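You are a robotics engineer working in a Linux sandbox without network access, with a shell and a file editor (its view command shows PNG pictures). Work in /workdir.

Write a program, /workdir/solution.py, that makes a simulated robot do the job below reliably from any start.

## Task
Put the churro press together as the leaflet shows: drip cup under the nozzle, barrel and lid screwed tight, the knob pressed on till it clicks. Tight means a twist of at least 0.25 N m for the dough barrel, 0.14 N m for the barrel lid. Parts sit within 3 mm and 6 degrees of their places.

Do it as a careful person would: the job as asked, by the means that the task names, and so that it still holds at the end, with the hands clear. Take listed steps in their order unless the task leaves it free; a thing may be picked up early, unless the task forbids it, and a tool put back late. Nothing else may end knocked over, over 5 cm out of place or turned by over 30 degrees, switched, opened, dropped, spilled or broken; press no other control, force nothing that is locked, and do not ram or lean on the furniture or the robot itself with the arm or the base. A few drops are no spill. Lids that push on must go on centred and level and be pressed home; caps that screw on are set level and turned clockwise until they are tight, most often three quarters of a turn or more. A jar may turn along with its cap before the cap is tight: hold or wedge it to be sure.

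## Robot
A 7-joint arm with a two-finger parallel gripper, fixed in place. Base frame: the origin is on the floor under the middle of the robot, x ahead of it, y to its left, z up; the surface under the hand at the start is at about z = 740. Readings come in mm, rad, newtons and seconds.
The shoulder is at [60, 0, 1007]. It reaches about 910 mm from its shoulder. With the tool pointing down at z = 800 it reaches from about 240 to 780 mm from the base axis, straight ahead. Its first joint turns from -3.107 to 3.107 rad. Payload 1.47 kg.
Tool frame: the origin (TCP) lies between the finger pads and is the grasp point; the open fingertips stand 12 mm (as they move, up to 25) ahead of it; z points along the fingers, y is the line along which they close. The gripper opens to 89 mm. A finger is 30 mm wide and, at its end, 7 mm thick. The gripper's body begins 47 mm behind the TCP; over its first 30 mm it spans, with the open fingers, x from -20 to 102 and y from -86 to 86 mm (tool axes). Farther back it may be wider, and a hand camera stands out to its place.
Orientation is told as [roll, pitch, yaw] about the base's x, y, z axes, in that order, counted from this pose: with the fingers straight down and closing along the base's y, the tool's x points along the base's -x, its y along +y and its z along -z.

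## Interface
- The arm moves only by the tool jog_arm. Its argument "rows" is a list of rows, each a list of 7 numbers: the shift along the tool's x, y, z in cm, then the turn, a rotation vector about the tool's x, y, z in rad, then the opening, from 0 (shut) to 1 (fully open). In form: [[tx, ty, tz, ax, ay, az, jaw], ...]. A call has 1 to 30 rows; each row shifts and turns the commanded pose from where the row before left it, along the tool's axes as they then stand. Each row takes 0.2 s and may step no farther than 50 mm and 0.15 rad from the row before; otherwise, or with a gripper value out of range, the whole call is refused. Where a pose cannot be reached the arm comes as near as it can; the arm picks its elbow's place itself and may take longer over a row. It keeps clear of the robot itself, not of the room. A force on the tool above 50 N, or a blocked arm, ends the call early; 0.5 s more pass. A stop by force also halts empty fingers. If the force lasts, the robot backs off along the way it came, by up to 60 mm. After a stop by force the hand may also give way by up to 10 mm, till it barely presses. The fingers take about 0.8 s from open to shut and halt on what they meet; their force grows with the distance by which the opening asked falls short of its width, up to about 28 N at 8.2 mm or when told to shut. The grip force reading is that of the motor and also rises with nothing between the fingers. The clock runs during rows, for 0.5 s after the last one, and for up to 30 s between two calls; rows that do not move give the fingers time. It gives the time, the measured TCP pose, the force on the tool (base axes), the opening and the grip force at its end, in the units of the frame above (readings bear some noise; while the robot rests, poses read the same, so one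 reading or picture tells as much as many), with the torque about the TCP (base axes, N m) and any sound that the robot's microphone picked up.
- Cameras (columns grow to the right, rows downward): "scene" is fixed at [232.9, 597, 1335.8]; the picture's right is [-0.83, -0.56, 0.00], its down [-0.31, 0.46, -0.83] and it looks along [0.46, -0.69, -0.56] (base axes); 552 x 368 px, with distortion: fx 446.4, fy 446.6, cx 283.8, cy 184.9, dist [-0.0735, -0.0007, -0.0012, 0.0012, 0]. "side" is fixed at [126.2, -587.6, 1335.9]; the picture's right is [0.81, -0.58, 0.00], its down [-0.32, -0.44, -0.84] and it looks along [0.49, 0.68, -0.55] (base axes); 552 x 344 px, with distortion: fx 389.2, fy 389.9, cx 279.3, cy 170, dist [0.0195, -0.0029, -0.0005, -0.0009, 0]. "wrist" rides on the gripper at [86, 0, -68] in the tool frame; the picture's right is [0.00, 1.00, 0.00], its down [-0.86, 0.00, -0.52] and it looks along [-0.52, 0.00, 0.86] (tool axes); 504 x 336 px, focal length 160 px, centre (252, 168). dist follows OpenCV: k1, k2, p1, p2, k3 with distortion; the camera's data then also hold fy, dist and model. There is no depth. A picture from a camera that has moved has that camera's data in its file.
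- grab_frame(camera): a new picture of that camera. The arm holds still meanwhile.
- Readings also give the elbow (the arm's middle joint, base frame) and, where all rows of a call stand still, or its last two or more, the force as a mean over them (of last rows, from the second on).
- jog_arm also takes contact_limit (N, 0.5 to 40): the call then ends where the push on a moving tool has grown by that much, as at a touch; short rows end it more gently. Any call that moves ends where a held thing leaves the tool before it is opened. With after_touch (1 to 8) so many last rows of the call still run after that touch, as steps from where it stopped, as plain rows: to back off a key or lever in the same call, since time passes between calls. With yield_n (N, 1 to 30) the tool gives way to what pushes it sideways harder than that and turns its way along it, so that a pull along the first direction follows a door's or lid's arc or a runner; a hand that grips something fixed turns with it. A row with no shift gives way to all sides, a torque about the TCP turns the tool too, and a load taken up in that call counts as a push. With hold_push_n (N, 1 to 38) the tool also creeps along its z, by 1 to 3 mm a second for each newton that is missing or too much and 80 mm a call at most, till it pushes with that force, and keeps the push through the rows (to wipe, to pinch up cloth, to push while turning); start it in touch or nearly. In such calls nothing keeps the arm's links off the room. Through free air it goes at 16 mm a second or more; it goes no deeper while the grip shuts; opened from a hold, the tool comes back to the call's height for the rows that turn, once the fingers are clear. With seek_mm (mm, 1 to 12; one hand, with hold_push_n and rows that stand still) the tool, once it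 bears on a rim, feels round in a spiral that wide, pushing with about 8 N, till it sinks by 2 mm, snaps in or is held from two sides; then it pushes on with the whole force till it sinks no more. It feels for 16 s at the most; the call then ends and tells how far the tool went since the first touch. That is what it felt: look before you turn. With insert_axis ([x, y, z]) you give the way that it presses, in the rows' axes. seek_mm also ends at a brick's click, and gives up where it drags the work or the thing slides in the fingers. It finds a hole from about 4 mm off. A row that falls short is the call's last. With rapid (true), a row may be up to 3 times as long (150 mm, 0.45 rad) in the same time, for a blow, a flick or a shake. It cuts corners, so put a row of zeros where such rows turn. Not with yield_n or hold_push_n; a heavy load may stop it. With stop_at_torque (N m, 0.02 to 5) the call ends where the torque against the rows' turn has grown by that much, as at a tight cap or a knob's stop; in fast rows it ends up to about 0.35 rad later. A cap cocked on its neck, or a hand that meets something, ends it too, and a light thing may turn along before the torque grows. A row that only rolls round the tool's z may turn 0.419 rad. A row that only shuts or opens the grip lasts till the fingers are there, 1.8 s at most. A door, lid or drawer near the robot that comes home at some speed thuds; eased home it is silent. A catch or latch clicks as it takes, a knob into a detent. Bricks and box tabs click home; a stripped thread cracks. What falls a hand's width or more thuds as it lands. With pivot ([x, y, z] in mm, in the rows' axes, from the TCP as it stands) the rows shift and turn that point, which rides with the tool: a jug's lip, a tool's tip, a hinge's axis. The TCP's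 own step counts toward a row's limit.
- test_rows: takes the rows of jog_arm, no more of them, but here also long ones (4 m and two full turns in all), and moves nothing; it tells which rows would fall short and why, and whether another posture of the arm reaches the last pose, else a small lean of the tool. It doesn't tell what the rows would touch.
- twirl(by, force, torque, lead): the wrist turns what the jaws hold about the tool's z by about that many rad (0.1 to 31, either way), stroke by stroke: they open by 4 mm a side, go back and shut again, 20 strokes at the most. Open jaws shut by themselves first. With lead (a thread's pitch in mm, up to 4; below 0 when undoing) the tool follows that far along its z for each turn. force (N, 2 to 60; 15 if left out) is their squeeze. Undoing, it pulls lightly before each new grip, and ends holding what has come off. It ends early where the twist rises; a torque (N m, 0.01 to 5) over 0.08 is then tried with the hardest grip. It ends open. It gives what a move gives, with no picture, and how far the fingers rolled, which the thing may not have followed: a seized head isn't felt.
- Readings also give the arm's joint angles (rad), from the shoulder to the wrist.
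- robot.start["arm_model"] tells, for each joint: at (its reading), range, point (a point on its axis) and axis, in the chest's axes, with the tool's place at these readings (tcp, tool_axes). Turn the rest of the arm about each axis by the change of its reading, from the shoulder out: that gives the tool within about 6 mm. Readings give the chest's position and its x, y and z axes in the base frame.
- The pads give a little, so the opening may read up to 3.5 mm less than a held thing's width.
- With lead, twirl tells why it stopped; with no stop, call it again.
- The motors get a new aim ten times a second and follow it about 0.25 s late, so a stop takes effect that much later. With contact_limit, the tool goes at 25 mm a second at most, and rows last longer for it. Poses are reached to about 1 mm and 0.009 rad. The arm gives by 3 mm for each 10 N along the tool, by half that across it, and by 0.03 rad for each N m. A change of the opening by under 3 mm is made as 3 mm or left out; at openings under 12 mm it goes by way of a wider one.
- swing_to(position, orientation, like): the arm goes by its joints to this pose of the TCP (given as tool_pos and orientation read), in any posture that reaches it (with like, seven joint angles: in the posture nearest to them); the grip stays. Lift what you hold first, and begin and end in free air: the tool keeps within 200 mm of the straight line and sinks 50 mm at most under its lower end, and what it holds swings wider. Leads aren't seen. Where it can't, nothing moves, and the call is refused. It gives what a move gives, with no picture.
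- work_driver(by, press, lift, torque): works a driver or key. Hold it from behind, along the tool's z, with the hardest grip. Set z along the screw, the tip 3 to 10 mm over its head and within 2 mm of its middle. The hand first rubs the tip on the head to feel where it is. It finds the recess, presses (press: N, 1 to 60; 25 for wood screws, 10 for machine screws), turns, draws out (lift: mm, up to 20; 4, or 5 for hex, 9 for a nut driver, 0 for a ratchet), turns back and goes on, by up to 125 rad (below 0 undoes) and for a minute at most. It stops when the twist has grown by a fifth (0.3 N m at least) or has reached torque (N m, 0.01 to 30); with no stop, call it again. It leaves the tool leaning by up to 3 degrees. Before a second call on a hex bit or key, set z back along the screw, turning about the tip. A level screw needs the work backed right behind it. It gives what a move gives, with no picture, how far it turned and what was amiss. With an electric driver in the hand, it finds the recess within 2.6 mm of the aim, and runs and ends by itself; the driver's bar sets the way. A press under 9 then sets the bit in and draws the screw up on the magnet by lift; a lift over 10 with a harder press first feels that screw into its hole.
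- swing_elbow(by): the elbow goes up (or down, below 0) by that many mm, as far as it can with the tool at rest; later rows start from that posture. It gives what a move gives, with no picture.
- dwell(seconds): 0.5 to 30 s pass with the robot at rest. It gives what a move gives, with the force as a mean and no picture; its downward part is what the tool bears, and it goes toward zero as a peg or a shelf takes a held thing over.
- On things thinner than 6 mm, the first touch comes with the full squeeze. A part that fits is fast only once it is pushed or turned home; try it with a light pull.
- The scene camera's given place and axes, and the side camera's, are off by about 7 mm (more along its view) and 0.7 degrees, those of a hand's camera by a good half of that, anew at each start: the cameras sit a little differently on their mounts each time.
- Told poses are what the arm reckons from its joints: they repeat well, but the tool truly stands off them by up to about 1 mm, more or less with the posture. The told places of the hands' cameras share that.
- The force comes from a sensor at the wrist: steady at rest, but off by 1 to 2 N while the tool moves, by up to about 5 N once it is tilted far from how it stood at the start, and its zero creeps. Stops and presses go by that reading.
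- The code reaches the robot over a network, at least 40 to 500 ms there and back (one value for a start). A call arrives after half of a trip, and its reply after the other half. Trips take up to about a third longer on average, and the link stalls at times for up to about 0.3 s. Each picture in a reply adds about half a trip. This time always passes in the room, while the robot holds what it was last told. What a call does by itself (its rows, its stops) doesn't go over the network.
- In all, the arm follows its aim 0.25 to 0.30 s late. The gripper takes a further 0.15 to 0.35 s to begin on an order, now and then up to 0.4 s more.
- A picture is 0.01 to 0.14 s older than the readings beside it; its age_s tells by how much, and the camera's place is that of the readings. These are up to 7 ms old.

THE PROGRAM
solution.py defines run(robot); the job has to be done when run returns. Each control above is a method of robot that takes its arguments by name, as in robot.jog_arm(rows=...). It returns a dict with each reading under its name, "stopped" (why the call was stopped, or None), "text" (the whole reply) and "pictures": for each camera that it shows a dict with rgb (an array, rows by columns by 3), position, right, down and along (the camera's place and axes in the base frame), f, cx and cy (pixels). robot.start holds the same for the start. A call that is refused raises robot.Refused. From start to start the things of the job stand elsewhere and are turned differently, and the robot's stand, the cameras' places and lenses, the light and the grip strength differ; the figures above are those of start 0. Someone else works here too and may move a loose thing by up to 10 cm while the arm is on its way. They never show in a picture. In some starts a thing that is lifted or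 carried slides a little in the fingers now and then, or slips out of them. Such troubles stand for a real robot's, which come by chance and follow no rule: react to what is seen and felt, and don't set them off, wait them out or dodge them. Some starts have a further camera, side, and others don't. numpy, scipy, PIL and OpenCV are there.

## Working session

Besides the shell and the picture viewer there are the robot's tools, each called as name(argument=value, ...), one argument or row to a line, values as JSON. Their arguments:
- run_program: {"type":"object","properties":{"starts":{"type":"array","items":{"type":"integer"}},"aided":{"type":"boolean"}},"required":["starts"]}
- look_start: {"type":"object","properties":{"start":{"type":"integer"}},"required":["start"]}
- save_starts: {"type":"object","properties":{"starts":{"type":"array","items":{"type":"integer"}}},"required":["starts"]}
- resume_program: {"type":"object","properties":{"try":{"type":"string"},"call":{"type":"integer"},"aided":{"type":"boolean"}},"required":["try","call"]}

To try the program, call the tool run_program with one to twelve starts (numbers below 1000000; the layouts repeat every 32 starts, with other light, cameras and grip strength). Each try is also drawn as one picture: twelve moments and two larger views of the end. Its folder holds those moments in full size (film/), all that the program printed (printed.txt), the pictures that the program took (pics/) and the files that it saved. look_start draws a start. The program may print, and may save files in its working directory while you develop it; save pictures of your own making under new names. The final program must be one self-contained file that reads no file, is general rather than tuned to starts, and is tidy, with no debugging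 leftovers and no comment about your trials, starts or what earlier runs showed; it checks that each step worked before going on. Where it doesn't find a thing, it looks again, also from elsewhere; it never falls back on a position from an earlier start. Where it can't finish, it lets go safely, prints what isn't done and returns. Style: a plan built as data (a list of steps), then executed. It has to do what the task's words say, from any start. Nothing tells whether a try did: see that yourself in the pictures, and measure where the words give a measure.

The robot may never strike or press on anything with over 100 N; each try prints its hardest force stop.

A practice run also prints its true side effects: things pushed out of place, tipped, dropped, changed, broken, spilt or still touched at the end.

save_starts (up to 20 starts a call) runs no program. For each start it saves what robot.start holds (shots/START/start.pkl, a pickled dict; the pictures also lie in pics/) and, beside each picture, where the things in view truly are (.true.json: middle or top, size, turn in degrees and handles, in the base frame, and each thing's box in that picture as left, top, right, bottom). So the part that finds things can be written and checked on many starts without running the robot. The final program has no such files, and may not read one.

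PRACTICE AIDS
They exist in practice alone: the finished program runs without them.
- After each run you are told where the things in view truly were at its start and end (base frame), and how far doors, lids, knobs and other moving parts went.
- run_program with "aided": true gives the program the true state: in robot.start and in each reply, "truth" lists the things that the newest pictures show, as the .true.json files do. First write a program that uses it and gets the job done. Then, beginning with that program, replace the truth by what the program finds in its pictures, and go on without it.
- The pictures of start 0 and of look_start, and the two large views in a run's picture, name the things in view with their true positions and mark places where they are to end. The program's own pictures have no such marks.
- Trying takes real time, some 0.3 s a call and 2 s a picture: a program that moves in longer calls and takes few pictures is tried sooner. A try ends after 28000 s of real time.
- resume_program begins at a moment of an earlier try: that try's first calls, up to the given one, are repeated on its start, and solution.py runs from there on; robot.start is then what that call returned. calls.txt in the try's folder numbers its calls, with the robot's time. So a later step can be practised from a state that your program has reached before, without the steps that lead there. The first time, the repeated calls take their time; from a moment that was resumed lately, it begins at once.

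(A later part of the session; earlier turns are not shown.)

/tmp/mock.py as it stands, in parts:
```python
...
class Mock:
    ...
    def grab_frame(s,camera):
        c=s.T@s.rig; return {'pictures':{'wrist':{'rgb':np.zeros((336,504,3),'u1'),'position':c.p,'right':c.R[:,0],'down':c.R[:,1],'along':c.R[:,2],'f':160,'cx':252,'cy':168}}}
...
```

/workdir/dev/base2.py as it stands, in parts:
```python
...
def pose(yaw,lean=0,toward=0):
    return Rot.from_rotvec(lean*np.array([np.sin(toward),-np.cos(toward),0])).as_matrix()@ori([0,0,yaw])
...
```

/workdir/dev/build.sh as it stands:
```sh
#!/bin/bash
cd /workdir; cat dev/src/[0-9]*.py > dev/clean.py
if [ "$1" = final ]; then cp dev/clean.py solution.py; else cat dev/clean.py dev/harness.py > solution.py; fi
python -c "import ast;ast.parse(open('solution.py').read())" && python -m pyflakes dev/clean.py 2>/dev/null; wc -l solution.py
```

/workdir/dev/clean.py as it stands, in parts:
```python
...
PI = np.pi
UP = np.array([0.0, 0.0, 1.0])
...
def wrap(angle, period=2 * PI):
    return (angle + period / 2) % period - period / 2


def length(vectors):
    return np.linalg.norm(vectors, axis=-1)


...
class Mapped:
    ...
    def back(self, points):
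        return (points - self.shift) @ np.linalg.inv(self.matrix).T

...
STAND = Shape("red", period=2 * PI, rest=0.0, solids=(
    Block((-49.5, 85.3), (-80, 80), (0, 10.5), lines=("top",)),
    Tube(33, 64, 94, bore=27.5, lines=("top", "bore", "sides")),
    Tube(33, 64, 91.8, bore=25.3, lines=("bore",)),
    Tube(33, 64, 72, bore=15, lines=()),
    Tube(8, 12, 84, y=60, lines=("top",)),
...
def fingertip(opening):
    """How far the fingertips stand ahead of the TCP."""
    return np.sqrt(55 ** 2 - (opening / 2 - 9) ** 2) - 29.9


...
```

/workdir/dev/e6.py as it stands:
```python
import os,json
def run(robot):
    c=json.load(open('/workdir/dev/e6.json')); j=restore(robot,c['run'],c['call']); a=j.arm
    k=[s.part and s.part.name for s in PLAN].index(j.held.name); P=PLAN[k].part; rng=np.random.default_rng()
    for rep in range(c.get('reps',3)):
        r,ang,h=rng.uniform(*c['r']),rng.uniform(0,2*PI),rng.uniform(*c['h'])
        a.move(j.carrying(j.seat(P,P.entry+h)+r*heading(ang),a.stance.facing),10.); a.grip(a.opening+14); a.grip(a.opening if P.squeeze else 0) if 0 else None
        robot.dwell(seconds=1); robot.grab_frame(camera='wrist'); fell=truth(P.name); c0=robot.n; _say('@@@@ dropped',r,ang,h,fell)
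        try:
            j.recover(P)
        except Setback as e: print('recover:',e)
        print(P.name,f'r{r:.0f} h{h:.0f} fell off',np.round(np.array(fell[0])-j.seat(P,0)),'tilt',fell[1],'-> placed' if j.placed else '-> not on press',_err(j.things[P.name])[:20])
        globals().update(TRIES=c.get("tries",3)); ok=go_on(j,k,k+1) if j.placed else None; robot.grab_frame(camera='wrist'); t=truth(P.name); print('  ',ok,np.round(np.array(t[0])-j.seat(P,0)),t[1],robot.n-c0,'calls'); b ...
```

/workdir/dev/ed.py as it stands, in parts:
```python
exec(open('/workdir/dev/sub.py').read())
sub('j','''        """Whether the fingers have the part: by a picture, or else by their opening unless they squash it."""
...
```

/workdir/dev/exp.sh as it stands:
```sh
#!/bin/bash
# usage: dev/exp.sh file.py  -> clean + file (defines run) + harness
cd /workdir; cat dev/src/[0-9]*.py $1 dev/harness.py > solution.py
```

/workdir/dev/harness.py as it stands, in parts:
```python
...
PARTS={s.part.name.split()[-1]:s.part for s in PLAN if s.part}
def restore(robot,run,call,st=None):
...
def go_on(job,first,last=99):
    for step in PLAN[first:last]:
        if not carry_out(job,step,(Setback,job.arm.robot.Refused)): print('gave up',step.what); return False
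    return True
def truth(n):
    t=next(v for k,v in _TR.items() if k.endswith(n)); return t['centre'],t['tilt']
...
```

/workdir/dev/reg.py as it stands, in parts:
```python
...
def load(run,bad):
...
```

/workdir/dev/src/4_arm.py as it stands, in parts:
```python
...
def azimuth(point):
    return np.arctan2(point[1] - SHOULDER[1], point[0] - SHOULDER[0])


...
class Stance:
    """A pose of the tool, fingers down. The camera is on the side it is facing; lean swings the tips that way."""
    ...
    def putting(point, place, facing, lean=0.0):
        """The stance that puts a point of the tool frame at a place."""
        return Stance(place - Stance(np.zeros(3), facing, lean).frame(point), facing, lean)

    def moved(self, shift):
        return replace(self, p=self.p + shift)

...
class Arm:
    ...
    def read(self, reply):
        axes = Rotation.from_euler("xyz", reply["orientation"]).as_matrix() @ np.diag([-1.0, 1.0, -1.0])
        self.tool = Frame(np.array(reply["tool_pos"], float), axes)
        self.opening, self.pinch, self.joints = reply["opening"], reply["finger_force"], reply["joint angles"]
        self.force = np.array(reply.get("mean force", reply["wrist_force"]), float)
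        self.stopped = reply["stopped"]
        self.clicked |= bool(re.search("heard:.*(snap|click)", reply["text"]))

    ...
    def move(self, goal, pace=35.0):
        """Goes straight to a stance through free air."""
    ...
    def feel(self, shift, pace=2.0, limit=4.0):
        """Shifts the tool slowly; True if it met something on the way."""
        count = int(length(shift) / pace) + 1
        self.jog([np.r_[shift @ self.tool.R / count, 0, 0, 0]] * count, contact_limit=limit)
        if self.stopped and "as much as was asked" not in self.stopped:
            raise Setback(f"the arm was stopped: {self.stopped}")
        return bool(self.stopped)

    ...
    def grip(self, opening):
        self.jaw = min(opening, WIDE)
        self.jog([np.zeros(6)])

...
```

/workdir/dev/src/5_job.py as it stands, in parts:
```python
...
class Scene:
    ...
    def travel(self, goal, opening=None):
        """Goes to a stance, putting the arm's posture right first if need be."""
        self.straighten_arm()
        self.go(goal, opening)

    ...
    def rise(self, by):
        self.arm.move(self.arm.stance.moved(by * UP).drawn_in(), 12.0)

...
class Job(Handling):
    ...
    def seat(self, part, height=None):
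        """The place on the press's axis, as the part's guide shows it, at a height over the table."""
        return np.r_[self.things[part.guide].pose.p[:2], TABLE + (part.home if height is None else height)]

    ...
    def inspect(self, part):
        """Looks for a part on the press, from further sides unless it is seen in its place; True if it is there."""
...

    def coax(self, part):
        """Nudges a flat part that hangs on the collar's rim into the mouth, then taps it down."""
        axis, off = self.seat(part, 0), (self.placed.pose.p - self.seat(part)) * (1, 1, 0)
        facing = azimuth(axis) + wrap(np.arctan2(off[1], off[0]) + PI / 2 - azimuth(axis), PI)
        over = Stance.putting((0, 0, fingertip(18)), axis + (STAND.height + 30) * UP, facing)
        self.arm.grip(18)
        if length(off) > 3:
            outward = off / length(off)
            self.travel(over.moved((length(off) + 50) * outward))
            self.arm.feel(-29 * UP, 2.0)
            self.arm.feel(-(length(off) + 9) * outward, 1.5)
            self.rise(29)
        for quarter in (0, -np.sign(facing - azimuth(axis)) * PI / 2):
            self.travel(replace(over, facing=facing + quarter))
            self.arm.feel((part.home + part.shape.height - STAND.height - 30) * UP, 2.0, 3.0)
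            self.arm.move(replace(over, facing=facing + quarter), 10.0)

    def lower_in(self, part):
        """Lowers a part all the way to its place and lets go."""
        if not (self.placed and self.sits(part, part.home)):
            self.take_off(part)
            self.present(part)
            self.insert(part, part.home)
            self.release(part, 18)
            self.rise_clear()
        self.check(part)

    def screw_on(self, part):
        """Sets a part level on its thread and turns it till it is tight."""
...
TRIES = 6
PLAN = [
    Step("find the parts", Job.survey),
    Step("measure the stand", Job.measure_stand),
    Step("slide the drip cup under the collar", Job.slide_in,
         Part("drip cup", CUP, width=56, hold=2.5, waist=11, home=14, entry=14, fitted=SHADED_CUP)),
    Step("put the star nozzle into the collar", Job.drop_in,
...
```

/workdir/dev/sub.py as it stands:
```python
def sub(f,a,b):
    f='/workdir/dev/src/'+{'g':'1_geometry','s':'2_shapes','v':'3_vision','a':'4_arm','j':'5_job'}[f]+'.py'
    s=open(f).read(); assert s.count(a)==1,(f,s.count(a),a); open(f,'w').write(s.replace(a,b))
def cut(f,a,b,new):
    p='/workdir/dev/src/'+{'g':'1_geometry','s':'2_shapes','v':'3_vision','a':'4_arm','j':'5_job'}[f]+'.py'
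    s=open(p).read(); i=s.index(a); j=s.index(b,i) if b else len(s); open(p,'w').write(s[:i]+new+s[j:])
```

```bash
cd /workdir; grep -n "^#\|in_collar\|@@@@" runs/069_start606/log.txt | cut -c1-170 | head -24; head -80 runs/069_start606/calls.txt | tail -22 | cut -c1-150
```

```text
1:#1 PIC 0
2:#2 jog_4  t115.8 [640.2, -30.7, 872.2] [0.001, 0.007, 3.088] F[0.1, 0.7, -1.9] o48.9 g27.8  
3:#3 jog_1  t117.0 [640.0, -30.6, 872.3] [0.0, 0.003, 3.087] F[0.13, 0.55, -0.65] o62.9 g0.0  
4:#4 dwel0 {'seconds': 1} t118.6 [640.0, -30.6, 872.2] [0.0, 0.003, 3.087] F[0.15, 0.45, -0.03] o62.9 g0.0  
5:#5 PIC 1
6:@@@@ dropped 13.070883904414915 3.1801765551542736 6.762337704401467 ([646.0, -30.0, 823.0], 49)
8:#6 PIC 2
10:#7 jog_1  t120.3 [640.0, -30.6, 872.2] [0.0, 0.003, 3.087] F[0.14, 0.43, -0.05] o76.7 g0.0  
11:#8 jog_4  t121.7 [640.2, -30.4, 902.2] [0.0, 0.005, 3.087] F[-0.5, 0.5, -0.7] o76.7 g0.0  
14:#9 jog_2  t122.9 [617.6, -28.5, 875.6] [-0.002, 0.0, 3.089] F[0.0, 0.3, -0.1] o88.8 g0.0  
15:#10 PIC 3
18:#11 jog_12  t126.2 [639.2, -62.1, 875.1] [0.002, 0.0, -1.991] F[0.4, 0.5, -0.7] o88.8 g0.1  
19:#12 PIC 4
22:#13 jog_22  t132.1 [641.8, 2.7, 875.8] [0.005, -0.005, 1.89] F[-0.3, 0.2, 0.0] o88.8 g0.1  
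23:#14 PIC 5
26:     in_collar True 0.64/0.45 gap -13.9 [638.4 -29.9 817.8] tilt48.7 err[-0.9 -0.1  0.7] true[646.0, -30.0, 823.0] y-177 tilt49
28:#15 jog_1  t137.1 [641.8, 2.8, 875.7] [0.005, -0.005, 1.892] F[-0.22, 0.31, -0.18] o17.6 g0.0  
29:#16 jog_4  t138.5 [588.0, -28.4, 889.4] [-0.004, 0.0, 1.545] F[0.4, 0.4, -0.7] o17.6 g0.0  
30:#17 jog_15 {'contact_limit': 4.0} t142.2 [588.6, -28.8, 860.9] [-0.004, 0.0, 1.545] F[0.1, 0.4, 0.1] o17.6 g0.1  
31:#18 jog_16 {'contact_limit': 4.0} t146.0 [610.1, -29.0, 861.4] [-0.004, 0.0, 1.546] F[-0.8, 1.0, 0.1] o17.6 g0.0 stopped in row 16: the force on the tool changed by as
32:#19 jog_4  t147.4 [609.9, -29.2, 890.2] [-0.004, 0.0, 1.546] F[0.1, 0.2, -0.1] o17.6 g0.0  
33:#20 jog_2  t148.5 [653.1, -30.5, 888.7] [0.011, 0.002, 1.538] F[0.0, 0.2, 0.0] o17.6 g0.2  
34:#21 jog_24 {'contact_limit': 3.0} t151.6 [653.7, -30.5, 869.9] [0.009, 0.002, 1.538] F[1.0, 0.9, -0.2] o17.6 g0.1 stopped in row 12: the force on the tool changed by a
35:#22 jog_3  t152.8 [652.0, -30.3, 889.2] [-0.003, 0.0, 1.537] F[0.0, 0.3, 0.0] o17.6 g0.1  
59 107.7 s grab_frame
60 109.6 s jog_arm
61 113.0 s jog_arm
62 114.1 s jog_arm
63 114.2 s grab_frame
64 114.3 s grab_frame
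65 115.8 s jog_arm
66 117.0 s jog_arm
67 118.6 s dwell
68 118.7 s grab_frame
69 118.8 s grab_frame
70 120.3 s jog_arm
71 121.7 s jog_arm
72 122.9 s jog_arm
73 123.0 s grab_frame
74 126.2 s jog_arm
75 126.3 s grab_frame
76 132.1 s jog_arm
77 132.2 s grab_frame
78 137.1 s jog_arm
79 138.5 s jog_arm
80 142.2 s jog_arm
```

```bash
cd /workdir; cat > dev/e9.py <<'E'
import os,json
def run(robot):
    c=json.load(open('/workdir/dev/e9.json')); j=restore(robot,c['run'],c['call']); a=j.arm
    P=PARTS['nozzle']; axis=j.seat(P,0)
    def tell(w):
        robot.grab_frame(camera='wrist'); t=truth(P.name); print(w,np.round(np.array(t[0])-axis),t[1],a.tool.p-axis,a.force,(a.stopped or '')[:20]); return t
    t=tell('start'); off=(np.array(t[0])-axis)*(1,1,0); out=off/length(off)
    facing=azimuth(axis)+wrap(np.arctan2(off[1],off[0])+PI/2-azimuth(axis),PI)
    over=Stance.putting((0,0,fingertip(0)),axis+(STAND.height+25)*UP,facing)
    j.rise(20); a.grip(0)
    for m in c['modes']:
        if m[0]=='press':
            j.travel(over.moved(m[1]*out)); a.feel(-30*UP,1.5,m[2]); tell(m); a.move(over.moved(m[1]*out),8.)
        if m[0]=='drag':
            j.travel(over.moved(-8*out)); a.feel(-(25-m[1])*UP,2.,3.); tell('down'); a.feel(m[2]*out+m[4]*UP,1.5,m[3]); tell(m); j.rise(25)
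        if tell('after')[1]<3: break
E
echo '{"run":"069_start606","call":14,"modes":[["press",22,8],["press",22,20],["drag",2,22,10,0],["press",0,8]]}' > dev/e9.json; dev/exp.sh dev/e9.py
```

```text
(no output)
```

resume_program(
  try="069_start606",
  call=77,
  aided=true,
)

```text
start 606: the program ran to its end; ended at 149 s after 14 calls; force stops 0; side effects: none; picture: runs/070_start606/film.png
truly, at the start (base frame, mm): press stand middle [636.0, -30.0, 787.0], turned -90.0 degrees; drip cup middle [570.0, -225.0, 753.0], turned -90.0 degrees; star nozzle middle [572.0, 261.0, 753.0], turned -90.0 degrees; sealing ring middle [571.0, 174.0, 755.0], turned -90.0 degrees; plunger middle [691.0, 171.0, 827.0], turned -90.0 degrees; cross handle middle [660.0, -270.0, 753.0], turned -90.0 degrees; dough barrel middle [692.0, 256.0, 799.0], turned -90.0 degrees; barrel lid middle [570.0, -312.0, 753.0], turned -90.0 degrees; top knob middle [727.0, -270.0, 756.0], turned -90.0 degrees; grey parts tray middle [632.0, 216.0, 746.0], turned -90.0 degrees
truly, at the end (base frame, mm): press stand middle [636.0, -30.0, 787.0], turned -90.0 degrees; drip cup middle [653.0, -30.0, 763.0], turned -33.0 degrees; star nozzle middle [654.0, -31.0, 809.0], turned 179.0 degrees; sealing ring middle [571.0, 174.0, 755.0], turned -90.0 degrees; plunger middle [691.0, 171.0, 827.0], turned -90.0 degrees; cross handle middle [660.0, -270.0, 753.0], turned -90.0 degrees; dough barrel middle [692.0, 256.0, 799.0], turned -90.0 degrees; barrel lid middle [570.0, -312.0, 753.0], turned -90.0 degrees; top knob middle [727.0, -270.0, 756.0], turned -90.0 degrees; churro press leaflet middle [908.0, -58.0, 873.0], turned -93.0 degrees; grey spares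 tray middle [645.0, -270.0, 746.0], turned -90.0 degrees; grey parts tray middle [632.0, 216.0, 746.0], turned -90.0 degrees
start [-7.  0. 83.] 49 [-10.9  32.9 135.8] [-0.3  0.2 -0.2] 
['press', 22, 8] [-7.  0. 83.] 44 [-21.2   0.9 131.1] [-0.2  0.5  0.1] stopped in row 12: t
after [-7.  0. 83.] 44 [-22.5   0.9 143.6] [-0.1  0.6 -0.6] 
['press', 22, 20] [ 1. -1. 69.] 0 [-18.5   0.8 129.5] [-0.4  0.4 -0.4] stopped in row 21: t
after [ 1. -1. 69.] 0 [-21.3   0.3 143.3] [ 0.4  0.4 -0.3] 
calls 14 pics 6 cpu 0
```

```bash
cd /workdir; python - <<'E'
exec(open('dev/sub.py').read())
cut('j',"    def coax(self, part):","    def lower_in(self, part):",'''    def coax(self, part):
        """Presses on the high edge of a flat part that is wedged in the collar, or nudges it off the rim, then taps."""
        axis, skin = self.seat(part, 0), self.placed.skin()
        peak = (skin[skin[:, 2].argmax()] - axis) * (1, 1, 0)
        wedged = self.placed.pose.tilt > 0.6 and length(peak) < 24
        off = peak if wedged else (self.placed.pose.p - axis) * (1, 1, 0)
        outward = off / max(length(off), 1)
        facing = azimuth(axis) + wrap(np.arctan2(off[1], off[0]) + PI / 2 - azimuth(axis), PI)
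        over = Stance.putting((0, 0, fingertip(18)), axis + (STAND.height + 30) * UP, facing)
        if wedged:
            self.arm.grip(0)
            self.tap(over.moved(22 * outward), 35, 20.0)
        self.arm.grip(18)
        if length(off) > 3 and not wedged:
            self.travel(over.moved(off + 50 * outward))
            self.arm.feel(-29 * UP, 2.0)
            self.arm.feel(-off - 9 * outward, 1.5)
            self.rise(29)
        for quarter in (0, -np.sign(facing - azimuth(axis)) * PI / 2):
            self.tap(replace(over, facing=facing + quarter), STAND.height + 30 - part.home - part.shape.height, 3.0)

    def tap(self, stance, depth, force):
        """Goes down from a stance by some depth, or till it pushes with a force, and comes back."""
        self.travel(stance)
        self.arm.feel(-depth * UP, 1.8, force)
        self.arm.move(stance, 10.0)

''')
E
echo '{"run":"060_start606","call":63,"r":[11,17],"h":[4,12],"tries":4}' > dev/e6.json; dev/exp.sh dev/e6.py; awk 'length>120' dev/src/*.py
```

```text
(no output)
```

resume_program(
  try="060_start606",
  call=63,
  aided=true,
)

```text
start 606: the program ran to its end; ended at 364 s after 107 calls; force stops 0; side effects: none; picture: runs/071_start606/film.png
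truly, at the start (base frame, mm): press stand middle [636.0, -30.0, 787.0], turned -90.0 degrees; drip cup middle [570.0, -225.0, 753.0], turned -90.0 degrees; star nozzle middle [572.0, 261.0, 753.0], turned -90.0 degrees; sealing ring middle [571.0, 174.0, 755.0], turned -90.0 degrees; plunger middle [691.0, 171.0, 827.0], turned -90.0 degrees; cross handle middle [660.0, -270.0, 753.0], turned -90.0 degrees; dough barrel middle [692.0, 256.0, 799.0], turned -90.0 degrees; barrel lid middle [570.0, -312.0, 753.0], turned -90.0 degrees; top knob middle [727.0, -270.0, 756.0], turned -90.0 degrees; grey parts tray middle [632.0, 216.0, 746.0], turned -90.0 degrees
truly, at the end (base frame, mm): press stand middle [636.0, -30.0, 787.0], turned -90.0 degrees; drip cup middle [653.0, -30.0, 763.0], turned -33.0 degrees; star nozzle middle [647.0, -29.0, 822.0], turned -157.0 degrees; sealing ring middle [571.0, 174.0, 755.0], turned -90.0 degrees; plunger middle [691.0, 171.0, 827.0], turned -90.0 degrees; cross handle middle [660.0, -270.0, 753.0], turned -90.0 degrees; dough barrel middle [692.0, 256.0, 799.0], turned -90.0 degrees; barrel lid middle [570.0, -312.0, 753.0], turned -90.0 degrees; top knob middle [727.0, -270.0, 756.0], turned -90.0 degrees; grey parts tray middle [632.0, 216.0, 746.0], turned -90.0 degrees; churro press leaflet middle [908.0, -58.0, 873.0], turned -93.0 degrees; grey spares tray middle [645.0, -270.0, 746.0], turned -90.0 degrees
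star nozzle r16 h6 fell off [-6.  3. 83.] tilt 44 -> placed err[-2.1 -0.6 -2.7] 
While trying to put the star nozzle into the collar: the star nozzle is not in its place
While trying to put the star nozzle into the collar: the star nozzle is not in its place
While trying to put the star nozzle into the collar: the star nozzle is not in its place
While trying to put the star nozzle into the collar: the star nozzle is not in its place
gave up put the star nozzle into the collar
   False [-6.  1. 82.] 34 102 calls
calls 107 pics 28 cpu 32
```

resume_program(
  try="060_start606",
  call=63,
  aided=true,
)

```text
start 606: the program ran to its end; ended at 170 s after 29 calls; force stops 0; side effects: none; picture: runs/072_start606/film.png
truly, at the start (base frame, mm): press stand middle [636.0, -30.0, 787.0], turned -90.0 degrees; drip cup middle [570.0, -225.0, 753.0], turned -90.0 degrees; star nozzle middle [572.0, 261.0, 753.0], turned -90.0 degrees; sealing ring middle [571.0, 174.0, 755.0], turned -90.0 degrees; plunger middle [691.0, 171.0, 827.0], turned -90.0 degrees; cross handle middle [660.0, -270.0, 753.0], turned -90.0 degrees; dough barrel middle [692.0, 256.0, 799.0], turned -90.0 degrees; barrel lid middle [570.0, -312.0, 753.0], turned -90.0 degrees; top knob middle [727.0, -270.0, 756.0], turned -90.0 degrees; grey parts tray middle [632.0, 216.0, 746.0], turned -90.0 degrees
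truly, at the end (base frame, mm): press stand middle [636.0, -30.0, 787.0], turned -90.0 degrees; drip cup middle [653.0, -30.0, 763.0], turned -33.0 degrees; star nozzle middle [652.0, -29.0, 809.0], turned -171.0 degrees; sealing ring middle [571.0, 174.0, 755.0], turned -90.0 degrees; plunger middle [691.0, 171.0, 827.0], turned -90.0 degrees; cross handle middle [660.0, -270.0, 753.0], turned -90.0 degrees; dough barrel middle [692.0, 256.0, 799.0], turned -90.0 degrees; barrel lid middle [570.0, -312.0, 753.0], turned -90.0 degrees; top knob middle [727.0, -270.0, 756.0], turned -90.0 degrees; grey spares tray middle [645.0, -270.0, 746.0], turned -90.0 degrees; grey parts tray middle [632.0, 216.0, 746.0], turned -90.0 degrees; churro press leaflet middle [908.0, -58.0, 873.0], turned -93.0 degrees
star nozzle r13 h8 fell off [ 7. -1. 83.] tilt 46 -> placed err[ 1.3 -0.2 -2.6] 
   True [-1.  1. 69.] 0 24 calls
calls 29 pics 8 cpu 4
```

resume_program(
  try="060_start606",
  call=63,
  aided=true,
)

```text
start 606: the program ran to its end; ended at 367 s after 115 calls; force stops 0; side effects: none; picture: runs/073_start606/film.png
truly, at the start (base frame, mm): press stand middle [636.0, -30.0, 787.0], turned -90.0 degrees; drip cup middle [570.0, -225.0, 753.0], turned -90.0 degrees; star nozzle middle [572.0, 261.0, 753.0], turned -90.0 degrees; sealing ring middle [571.0, 174.0, 755.0], turned -90.0 degrees; plunger middle [691.0, 171.0, 827.0], turned -90.0 degrees; cross handle middle [660.0, -270.0, 753.0], turned -90.0 degrees; dough barrel middle [692.0, 256.0, 799.0], turned -90.0 degrees; barrel lid middle [570.0, -312.0, 753.0], turned -90.0 degrees; top knob middle [727.0, -270.0, 756.0], turned -90.0 degrees; grey parts tray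 middle [632.0, 216.0, 746.0], turned -90.0 degrees
truly, at the end (base frame, mm): press stand middle [636.0, -30.0, 787.0], turned -90.0 degrees; drip cup middle [653.0, -30.0, 763.0], turned -33.0 degrees; star nozzle middle [653.0, -29.0, 831.0], turned -145.0 degrees; sealing ring middle [571.0, 174.0, 755.0], turned -90.0 degrees; plunger middle [691.0, 171.0, 827.0], turned -90.0 degrees; cross handle middle [660.0, -270.0, 753.0], turned -90.0 degrees; dough barrel middle [692.0, 256.0, 799.0], turned -90.0 degrees; barrel lid middle [570.0, -312.0, 753.0], turned -90.0 degrees; top knob middle [727.0, -270.0, 756.0], turned -90.0 degrees; grey parts tray middle [632.0, 216.0, 746.0], turned -90.0 degrees; churro press leaflet middle [908.0, -58.0, 873.0], turned -93.0 degrees; grey spares tray middle [645.0, -270.0, 746.0], turned -90.0 degrees
star nozzle r11 h5 fell off [ 0.  1. 90.] tilt 128 -> placed err[  0.   -9.6 -12.
While trying to put the star nozzle into the collar: the star nozzle is not in its place
While trying to put the star nozzle into the collar: the star nozzle is not in its place
While trying to put the star nozzle into the collar: the star nozzle is not in its place
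While trying to put the star nozzle into the collar: the star nozzle is not in its place
gave up put the star nozzle into the collar
   False [ 0.  1. 91.] 140 110 calls
calls 115 pics 28 cpu 32
```

```bash
cd /workdir; for r in 071 073; do echo $r; grep "in_collar\|contact_limit\|== coax" runs/${r}_start606/log.txt | cut -c1-175 | head -22; done
```

```text
071
     in_collar True 0.52/0.42 gap -14.0 [639.9 -26.1 812.9] tilt35.2 err[-2.1 -0.6 -2.7] true[647.0, -27.0, 823.0] y-153 tilt44
== coax star nozzle
#17 jog_20 {'contact_limit': 20.0} t146.1 [633.8, -18.9, 868.3] [0.002, 0.0, -2.07] F[0.2, 0.7, -0.1] o0.0 g23.1 stopped in row 20: the force on the tool changed by as much as
#21 jog_26 {'contact_limit': 3.0} t153.8 [653.0, -30.8, 866.6] [0.0, 0.0, -2.068] F[0.2, 0.3, 0.1] o18.1 g0.1 stopped in row 15: the force on the tool changed by as much as wa
#24 jog_26 {'contact_limit': 3.0} t162.6 [653.5, -30.7, 866.3] [0.003, -0.005, 2.651] F[0.4, 0.3, 0.5] o18.1 g0.1 stopped in row 15: the force on the tool changed by as much a
     in_collar True 0.61/0.60 gap -15.0 [642.3 -27.5 814.5] tilt33.4 err[0.1 0.3 0. ] true[647.0, -29.0, 822.0] y-156 tilt35
     in_collar True 0.62/0.63 gap -14.9 [642.1 -27.7 814.6] tilt33.7 err[-0.1  0.2  0.1] true[647.0, -29.0, 822.0] y-156 tilt35
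== coax star nozzle
#42 jog_15 {'contact_limit': 4.0} t205.2 [593.7, -16.5, 861.1] [0.002, -0.002, -1.806] F[0.0, 0.6, -0.3] o18.4 g0.0  
#43 jog_14 {'contact_limit': 4.0} t208.6 [612.8, -20.8, 861.3] [0.004, -0.002, -1.806] F[0.3, 0.8, -0.3] o18.4 g0.0  
#46 jog_26 {'contact_limit': 3.0} t214.8 [653.3, -29.9, 864.0] [-0.001, -0.006, -1.81] F[0.5, 0.3, -0.1] o18.4 g0.1 stopped in row 16: the force on the tool changed by as much
#49 jog_26 {'contact_limit': 3.0} t223.9 [653.6, -31.1, 864.2] [0.0, 0.0, 2.913] F[1.4, 0.1, 0.7] o18.4 g0.1 stopped in row 17: the force on the tool changed by as much as was
     in_collar True 0.61/0.61 gap -14.8 [642.3 -27.6 814.4] tilt32.9 err[-0.9  0.2 -0. ] true[648.0, -29.0, 822.0] y-157 tilt34
     in_collar True 0.64/0.61 gap -14.9 [642.4 -27.7 814.3] tilt32.9 err[-0.9  0.2 -0.2] true[648.0, -29.0, 822.0] y-157 tilt34
== coax star nozzle
#67 jog_15 {'contact_limit': 4.0} t268.0 [592.9, -16.1, 860.3] [0.004, -0.007, -1.81] F[-0.1, 1.1, -0.2] o17.6 g0.0  
#68 jog_14 {'contact_limit': 4.0} t271.4 [612.3, -20.2, 860.1] [0.004, -0.007, -1.81] F[-0.5, 0.8, -0.6] o17.6 g0.1  
#71 jog_26 {'contact_limit': 3.0} t277.8 [653.8, -30.5, 863.6] [-0.002, -0.004, -1.817] F[0.5, 0.6, 0.7] o17.6 g0.0 stopped in row 17: the force on the tool changed by as much
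#74 jog_26 {'contact_limit': 3.0} t286.7 [654.0, -31.2, 863.8] [0.0, 0.0, 2.902] F[0.2, 1.1, 0.7] o17.6 g0.0 stopped in row 16: the force on the tool changed by as much as was
     in_collar True 0.61/0.61 gap -14.9 [642.3 -27.6 814.6] tilt33.3 err[-0.9  0.3  0.1] true[648.0, -29.0, 822.0] y-157 tilt34
     in_collar True 0.60/0.61 gap -15.0 [642.8 -27.7 814.1] tilt31.6 err[-0.7  0.1 -0.2] true[648.0, -29.0, 822.0] y-157 tilt34
== coax star nozzle
073
     in_collar True 0.38/0.29 gap -13.9 [653.1 -42.2 809.6] tilt23.3 err[  0.   -9.6 -12.1] true[653.0, -29.0, 830.0] y-153 tilt128
== coax star nozzle
#19 jog_15 {'contact_limit': 4.0} t145.7 [655.7, -92.0, 860.4] [0.003, -0.003, -3.108] F[-0.3, 0.9, -0.2] o17.6 g0.1  
#20 jog_14 {'contact_limit': 4.0} t149.1 [654.5, -71.4, 860.7] [0.003, -0.003, -3.108] F[0.4, 0.0, -0.1] o17.6 g0.0  
#23 jog_26 {'contact_limit': 3.0} t154.5 [652.8, -30.7, 873.4] [-0.002, 0.002, -3.109] F[0.1, 0.7, 0.1] o17.6 g0.0 stopped in row 11: the force on the tool changed by as much 
#26 jog_26 {'contact_limit': 3.0} t162.5 [653.6, -29.5, 871.9] [-0.002, -0.004, 1.606] F[0.0, 0.5, -0.1] o17.6 g0.0 stopped in row 13: the force on the tool changed by as much
     in_collar True 0.41/0.33 gap -14.3 [653.7 -41.7 809.5] tilt22.9 err[  0.4  -9.2 -13.2] true[653.0, -29.0, 831.0] y-147 tilt133
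     in_collar True 0.41/0.31 gap -14.9 [654.1 -41.1 810. ] tilt21.4 err[  0.6  -8.8 -12.6] true[653.0, -29.0, 831.0] y-147 tilt133
== coax star nozzle
#46 jog_15 {'contact_limit': 4.0} t208.3 [659.7, -90.5, 861.3] [0.0, -0.004, -3.022] F[0.0, 1.0, -0.6] o18.4 g0.1  
#47 jog_14 {'contact_limit': 4.0} t211.8 [657.7, -72.2, 861.9] [0.002, 0.0, -3.014] F[0.5, -1.5, 2.0] o18.1 g0.0  
#50 jog_26 {'contact_limit': 3.0} t217.4 [653.8, -30.7, 871.5] [-0.004, 0.003, -3.021] F[-0.1, 0.6, -0.4] o18.4 g0.0 stopped in row 12: the force on the tool changed by as muc
#53 jog_26 {'contact_limit': 3.0} t225.4 [653.5, -30.6, 870.6] [-0.002, -0.007, 1.705] F[0.0, 0.8, 0.4] o18.4 g0.0 stopped in row 13: the force on the tool changed by as much 
     in_collar True 0.43/0.35 gap -14.5 [654.6 -40.7 810.1] tilt20.8 err[  1.   -8.6 -12.5] true[653.0, -29.0, 831.0] y-145 tilt136
     in_collar True 0.42/0.35 gap -15.0 [654.7 -40.7 809.8] tilt21.5 err[  1.1  -8.5 -12.8] true[653.0, -29.0, 831.0] y-145 tilt136
== coax star nozzle
#73 jog_15 {'contact_limit': 4.0} t269.8 [663.1, -89.3, 860.0] [0.002, -0.004, -2.981] F[0.1, 1.2, -0.2] o17.6 g0.0  
#74 jog_14 {'contact_limit': 4.0} t273.2 [660.3, -71.5, 861.7] [0.002, -0.002, -2.981] F[-0.4, -1.8, 1.9] o17.3 g0.0  
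#77 jog_26 {'contact_limit': 3.0} t278.9 [652.9, -29.8, 870.2] [0.002, -0.003, -2.976] F[-0.3, 0.8, -0.2] o17.6 g0.1 stopped in row 12: the force on the tool changed by as muc
#80 jog_26 {'contact_limit': 3.0} t287.1 [653.2, -30.7, 869.5] [0.0, 0.003, 1.73] F[-0.2, 1.2, 0.8] o17.6 g0.1 stopped in row 14: the force on the tool changed by as much as w
     in_collar True 0.43/0.41 gap -14.9 [656.1 -39.8 811.1] tilt19.7 err[  2.1  -8.  -11.4] true[653.0, -29.0, 831.0] y-145 tilt140
     in_collar True 0.45/0.41 gap -15.0 [656.8 -39.9 811.6] tilt20.3 err[  2.6  -8.  -10.9] true[653.0, -29.0, 831.0] y-145 tilt140
```

```bash
cd /workdir; python - <<'E'
exec(open('dev/sub.py').read())
sub('j',"self.placed.pose.tilt > 0.6 and length(peak) < 24","self.placed.pose.tilt > 0.3 and length(peak) < 24")
E
cat > dev/e10.py <<'E'
import os,json
def run(robot):
    c=json.load(open('/workdir/dev/e10.json')); j=restore(robot,c['run'],c['call']); a=j.arm
    P=PLAN[c['k']].part; j.placed=j.things[P.name]; j.inspect(P)
    globals().update(TRIES=4); ok=go_on(j,c['k'],c['k']+1); robot.grab_frame(camera='wrist'); t=truth(P.name); print('  ',ok,np.round(np.array(t[0])-j.seat(P,0)),t[1],robot.n,'calls')
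E
echo '{"run":"071_start606","call":14,"k":3}' > dev/e10.json; dev/exp.sh dev/e10.py
```

```text
(no output)
```

resume_program(
  try="071_start606",
  call=77,
  aided=true,
)

```text
start 606: the program ran to its end; ended at 186 s after 21 calls; force stops 0; side effects: none; picture: runs/074_start606/film.png
truly, at the start (base frame, mm): press stand middle [636.0, -30.0, 787.0], turned -90.0 degrees; drip cup middle [570.0, -225.0, 753.0], turned -90.0 degrees; star nozzle middle [572.0, 261.0, 753.0], turned -90.0 degrees; sealing ring middle [571.0, 174.0, 755.0], turned -90.0 degrees; plunger middle [691.0, 171.0, 827.0], turned -90.0 degrees; cross handle middle [660.0, -270.0, 753.0], turned -90.0 degrees; dough barrel middle [692.0, 256.0, 799.0], turned -90.0 degrees; barrel lid middle [570.0, -312.0, 753.0], turned -90.0 degrees; top knob middle [727.0, -270.0, 756.0], turned -90.0 degrees; grey parts tray middle [632.0, 216.0, 746.0], turned -90.0 degrees
truly, at the end (base frame, mm): press stand middle [635.0, -30.0, 787.0], turned -90.0 degrees; drip cup middle [653.0, -30.0, 763.0], turned -33.0 degrees; star nozzle middle [653.0, -31.0, 809.0], turned -160.0 degrees; sealing ring middle [571.0, 174.0, 755.0], turned -90.0 degrees; plunger middle [691.0, 171.0, 827.0], turned -90.0 degrees; cross handle middle [660.0, -270.0, 753.0], turned -90.0 degrees; dough barrel middle [692.0, 256.0, 799.0], turned -90.0 degrees; barrel lid middle [570.0, -312.0, 753.0], turned -90.0 degrees; top knob middle [727.0, -270.0, 756.0], turned -90.0 degrees; grey spares tray middle [645.0, -270.0, 746.0], turned -90.0 degrees; grey parts tray middle [632.0, 216.0, 746.0], turned -90.0 degrees; churro press leaflet middle [908.0, -58.0, 873.0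], turned -93.0 degrees
   True [ 0. -1. 69.] 0 21 calls
calls 21 pics 6 cpu 5
```

```bash
cd /workdir; grep "in_collar\|contact_limit\|== coax" runs/074_start606/log.txt | cut -c1-175 | head -22
```

```text
     in_collar True 0.59/0.41 gap -13.8 [640.5 -25.1 816.5] tilt43.5 err[-0.8 -0.5 -0. ] true[647.0, -27.0, 823.0] y-153 tilt44
== coax star nozzle
#10 jog_20 {'contact_limit': 20.0} t159.9 [632.7, -23.3, 858.4] [0.002, 0.0, -1.901] F[-2.8, 0.3, 5.3] o0.0 g20.6  
#14 jog_26 {'contact_limit': 3.0} t169.8 [652.4, -30.6, 843.4] [0.0, 0.0, -1.902] F[-0.1, 0.2, 1.9] o18.1 g0.3  
#17 jog_26 {'contact_limit': 3.0} t181.4 [653.2, -30.4, 843.4] [-0.002, -0.002, 2.805] F[-0.2, 0.6, 0.2] o18.1 g0.0 stopped in row 26: the force on the tool changed by as much
```

```bash
cd /workdir; echo '{"run":"060_start606","call":86,"r":[7,16],"h":[4,10],"tries":4}' > dev/e6.json; dev/exp.sh dev/e6.py
```

```text
(no output)
```

resume_program(
  try="060_start606",
  call=86,
  aided=true,
)

```text
start 606: the program ran to its end; ended at 202 s after 28 calls; force stops 0; side effects: none; picture: runs/075_start606/film.png
truly, at the start (base frame, mm): press stand middle [636.0, -30.0, 787.0], turned -90.0 degrees; drip cup middle [570.0, -225.0, 753.0], turned -90.0 degrees; star nozzle middle [572.0, 261.0, 753.0], turned -90.0 degrees; sealing ring middle [571.0, 174.0, 755.0], turned -90.0 degrees; plunger middle [691.0, 171.0, 827.0], turned -90.0 degrees; cross handle middle [660.0, -270.0, 753.0], turned -90.0 degrees; dough barrel middle [692.0, 256.0, 799.0], turned -90.0 degrees; barrel lid middle [570.0, -312.0, 753.0], turned -90.0 degrees; top knob middle [727.0, -270.0, 756.0], turned -90.0 degrees; grey parts tray middle [632.0, 216.0, 746.0], turned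 -90.0 degrees
truly, at the end (base frame, mm): press stand middle [636.0, -30.0, 787.0], turned -90.0 degrees; drip cup middle [653.0, -30.0, 763.0], turned -33.0 degrees; star nozzle middle [653.0, -30.0, 809.0], turned -177.0 degrees; sealing ring middle [653.0, -29.0, 821.0], turned 169.0 degrees; plunger middle [692.0, 171.0, 827.0], turned -90.0 degrees; cross handle middle [660.0, -270.0, 753.0], turned -90.0 degrees; dough barrel middle [692.0, 256.0, 799.0], turned -90.0 degrees; barrel lid middle [570.0, -312.0, 753.0], turned -90.0 degrees; top knob middle [727.0, -270.0, 756.0], turned -90.0 degrees; grey parts tray middle [632.0, 216.0, 746.0], turned -90.0 degrees; grey spares tray middle [645.0, -270.0, 746.0], turned -90.0 degrees; churro press leaflet middle [908.0, -58.0, 873.0], turned -93.0 degrees
sealing ring r14 h9 fell off [-1.  9. 95.] tilt 31 -> placed err[-0.2 -1.7  3.8] 
   True [ 0.  1. 81.] 0 23 calls
calls 28 pics 8 cpu 4
```

resume_program(
  try="060_start606",
  call=86,
  aided=true,
)

```text
start 606: the program ran to its end; ended at 202 s after 28 calls; force stops 0; side effects: none; picture: runs/076_start606/film.png
truly, at the start (base frame, mm): press stand middle [636.0, -30.0, 787.0], turned -90.0 degrees; drip cup middle [570.0, -225.0, 753.0], turned -90.0 degrees; star nozzle middle [572.0, 261.0, 753.0], turned -90.0 degrees; sealing ring middle [571.0, 174.0, 755.0], turned -90.0 degrees; plunger middle [691.0, 171.0, 827.0], turned -90.0 degrees; cross handle middle [660.0, -270.0, 753.0], turned -90.0 degrees; dough barrel middle [692.0, 256.0, 799.0], turned -90.0 degrees; barrel lid middle [570.0, -312.0, 753.0], turned -90.0 degrees; top knob middle [727.0, -270.0, 756.0], turned -90.0 degrees; grey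 parts tray middle [632.0, 216.0, 746.0], turned -90.0 degrees
truly, at the end (base frame, mm): press stand middle [636.0, -30.0, 787.0], turned -90.0 degrees; drip cup middle [653.0, -30.0, 763.0], turned -33.0 degrees; star nozzle middle [653.0, -30.0, 809.0], turned -177.0 degrees; sealing ring middle [653.0, -30.0, 821.0], turned 177.0 degrees; plunger middle [692.0, 171.0, 827.0], turned -90.0 degrees; cross handle middle [660.0, -270.0, 753.0], turned -90.0 degrees; dough barrel middle [692.0, 256.0, 799.0], turned -90.0 degrees; barrel lid middle [570.0, -312.0, 753.0], turned -90.0 degrees; top knob middle [727.0, -270.0, 756.0], turned -90.0 degrees; grey parts tray middle [632.0, 216.0, 746.0], turned -90.0 degrees; grey spares tray middle [645.0, -270.0, 746.0], turned -90.0 degrees; churro press leaflet middle [908.0, -58.0, 873.0], turned -93.0 degrees
sealing ring r14 h8 fell off [-0.  9. 95.] tilt 37 -> placed err[-0.4 -0.7  1.8] 
   True [ 0.  0. 81.] 0 23 calls
calls 28 pics 8 cpu 4
```

resume_program(
  try="060_start606",
  call=86,
  aided=true,
)

```text
start 606: the program ran to its end; ended at 204 s after 30 calls; force stops 0; side effects: none; picture: runs/077_start606/film.png
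truly, at the start (base frame, mm): press stand middle [636.0, -30.0, 787.0], turned -90.0 degrees; drip cup middle [570.0, -225.0, 753.0], turned -90.0 degrees; star nozzle middle [572.0, 261.0, 753.0], turned -90.0 degrees; sealing ring middle [571.0, 174.0, 755.0], turned -90.0 degrees; plunger middle [691.0, 171.0, 827.0], turned -90.0 degrees; cross handle middle [660.0, -270.0, 753.0], turned -90.0 degrees; dough barrel middle [692.0, 256.0, 799.0], turned -90.0 degrees; barrel lid middle [570.0, -312.0, 753.0], turned -90.0 degrees; top knob middle [727.0, -270.0, 756.0], turned -90.0 degrees; grey parts tray middle [632.0, 216.0, 746.0], turned -90.0 degrees
truly, at the end (base frame, mm): press stand middle [636.0, -30.0, 787.0], turned -90.0 degrees; drip cup middle [653.0, -30.0, 763.0], turned -33.0 degrees; star nozzle middle [653.0, -30.0, 809.0], turned -176.0 degrees; sealing ring middle [652.0, -31.0, 821.0], turned 180.0 degrees; plunger middle [692.0, 171.0, 827.0], turned -90.0 degrees; cross handle middle [660.0, -270.0, 753.0], turned -90.0 degrees; dough barrel middle [692.0, 256.0, 799.0], turned -90.0 degrees; barrel lid middle [570.0, -312.0, 753.0], turned -90.0 degrees; top knob middle [727.0, -270.0, 756.0], turned -90.0 degrees; grey parts tray middle [632.0, 216.0, 746.0], turned -90.0 degrees; grey spares tray middle [645.0, -270.0, 746.0], turned -90.0 degrees; churro press leaflet middle [908.0, -58.0, 873.0], turned -93.0 degrees
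sealing ring r11 h10 fell off [-3. -6. 93.] tilt 33 -> placed err[-0.2 -0.8 -0.1] 
   True [-1. -1. 81.] 0 25 calls
calls 30 pics 8 cpu 4
```

```bash
cd /workdir; dev/build.sh final; cp solution.py dev/final_078.py; rm -rf dev/src_078; cp -r dev/src dev/src_078; md5sum solution.py; awk 'length>120' solution.py | wc -l; grep -n -i "open(\|truth\|pickle\|start [0-9]\|debug\|TODO" solution.py | head; sed -n 1,30p solution.py; timeout 500 python dev/mock.py 'range(0,32,4)' 2>&1 | tail -10
```

```text
1917 solution.py
16cf470f333d0de32b7ba5c24b959ebb  solution.py
0
"""Puts the churro press together, finding its parts with the hand camera.

The job is the list PLAN near the end of this file, and run() works through it.
Lengths are in mm, angles in rad and forces in N; places are in the robot's base frame.
"""
import re
from contextlib import suppress
from dataclasses import dataclass, replace
from itertools import product

import cv2
import numpy as np
from scipy.ndimage import gaussian_filter, map_coordinates
from scipy.spatial.transform import Rotation

PI = np.pi
UP = np.array([0.0, 0.0, 1.0])
TABLE = 740.0


# ------------------------------------------------------------------ geometry

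def turn(vector):
    return Rotation.from_rotvec(vector).as_matrix()


def heading(angle):
    return np.array([np.cos(angle), np.sin(angle), 0.0])


0 missing 'finger_force'
4 missing 'finger_force'
8 missing 'finger_force'
12 missing 'finger_force'
16 missing 'finger_force'
20 missing 'finger_force'
24 missing 'finger_force'
28 missing 'finger_force'
```

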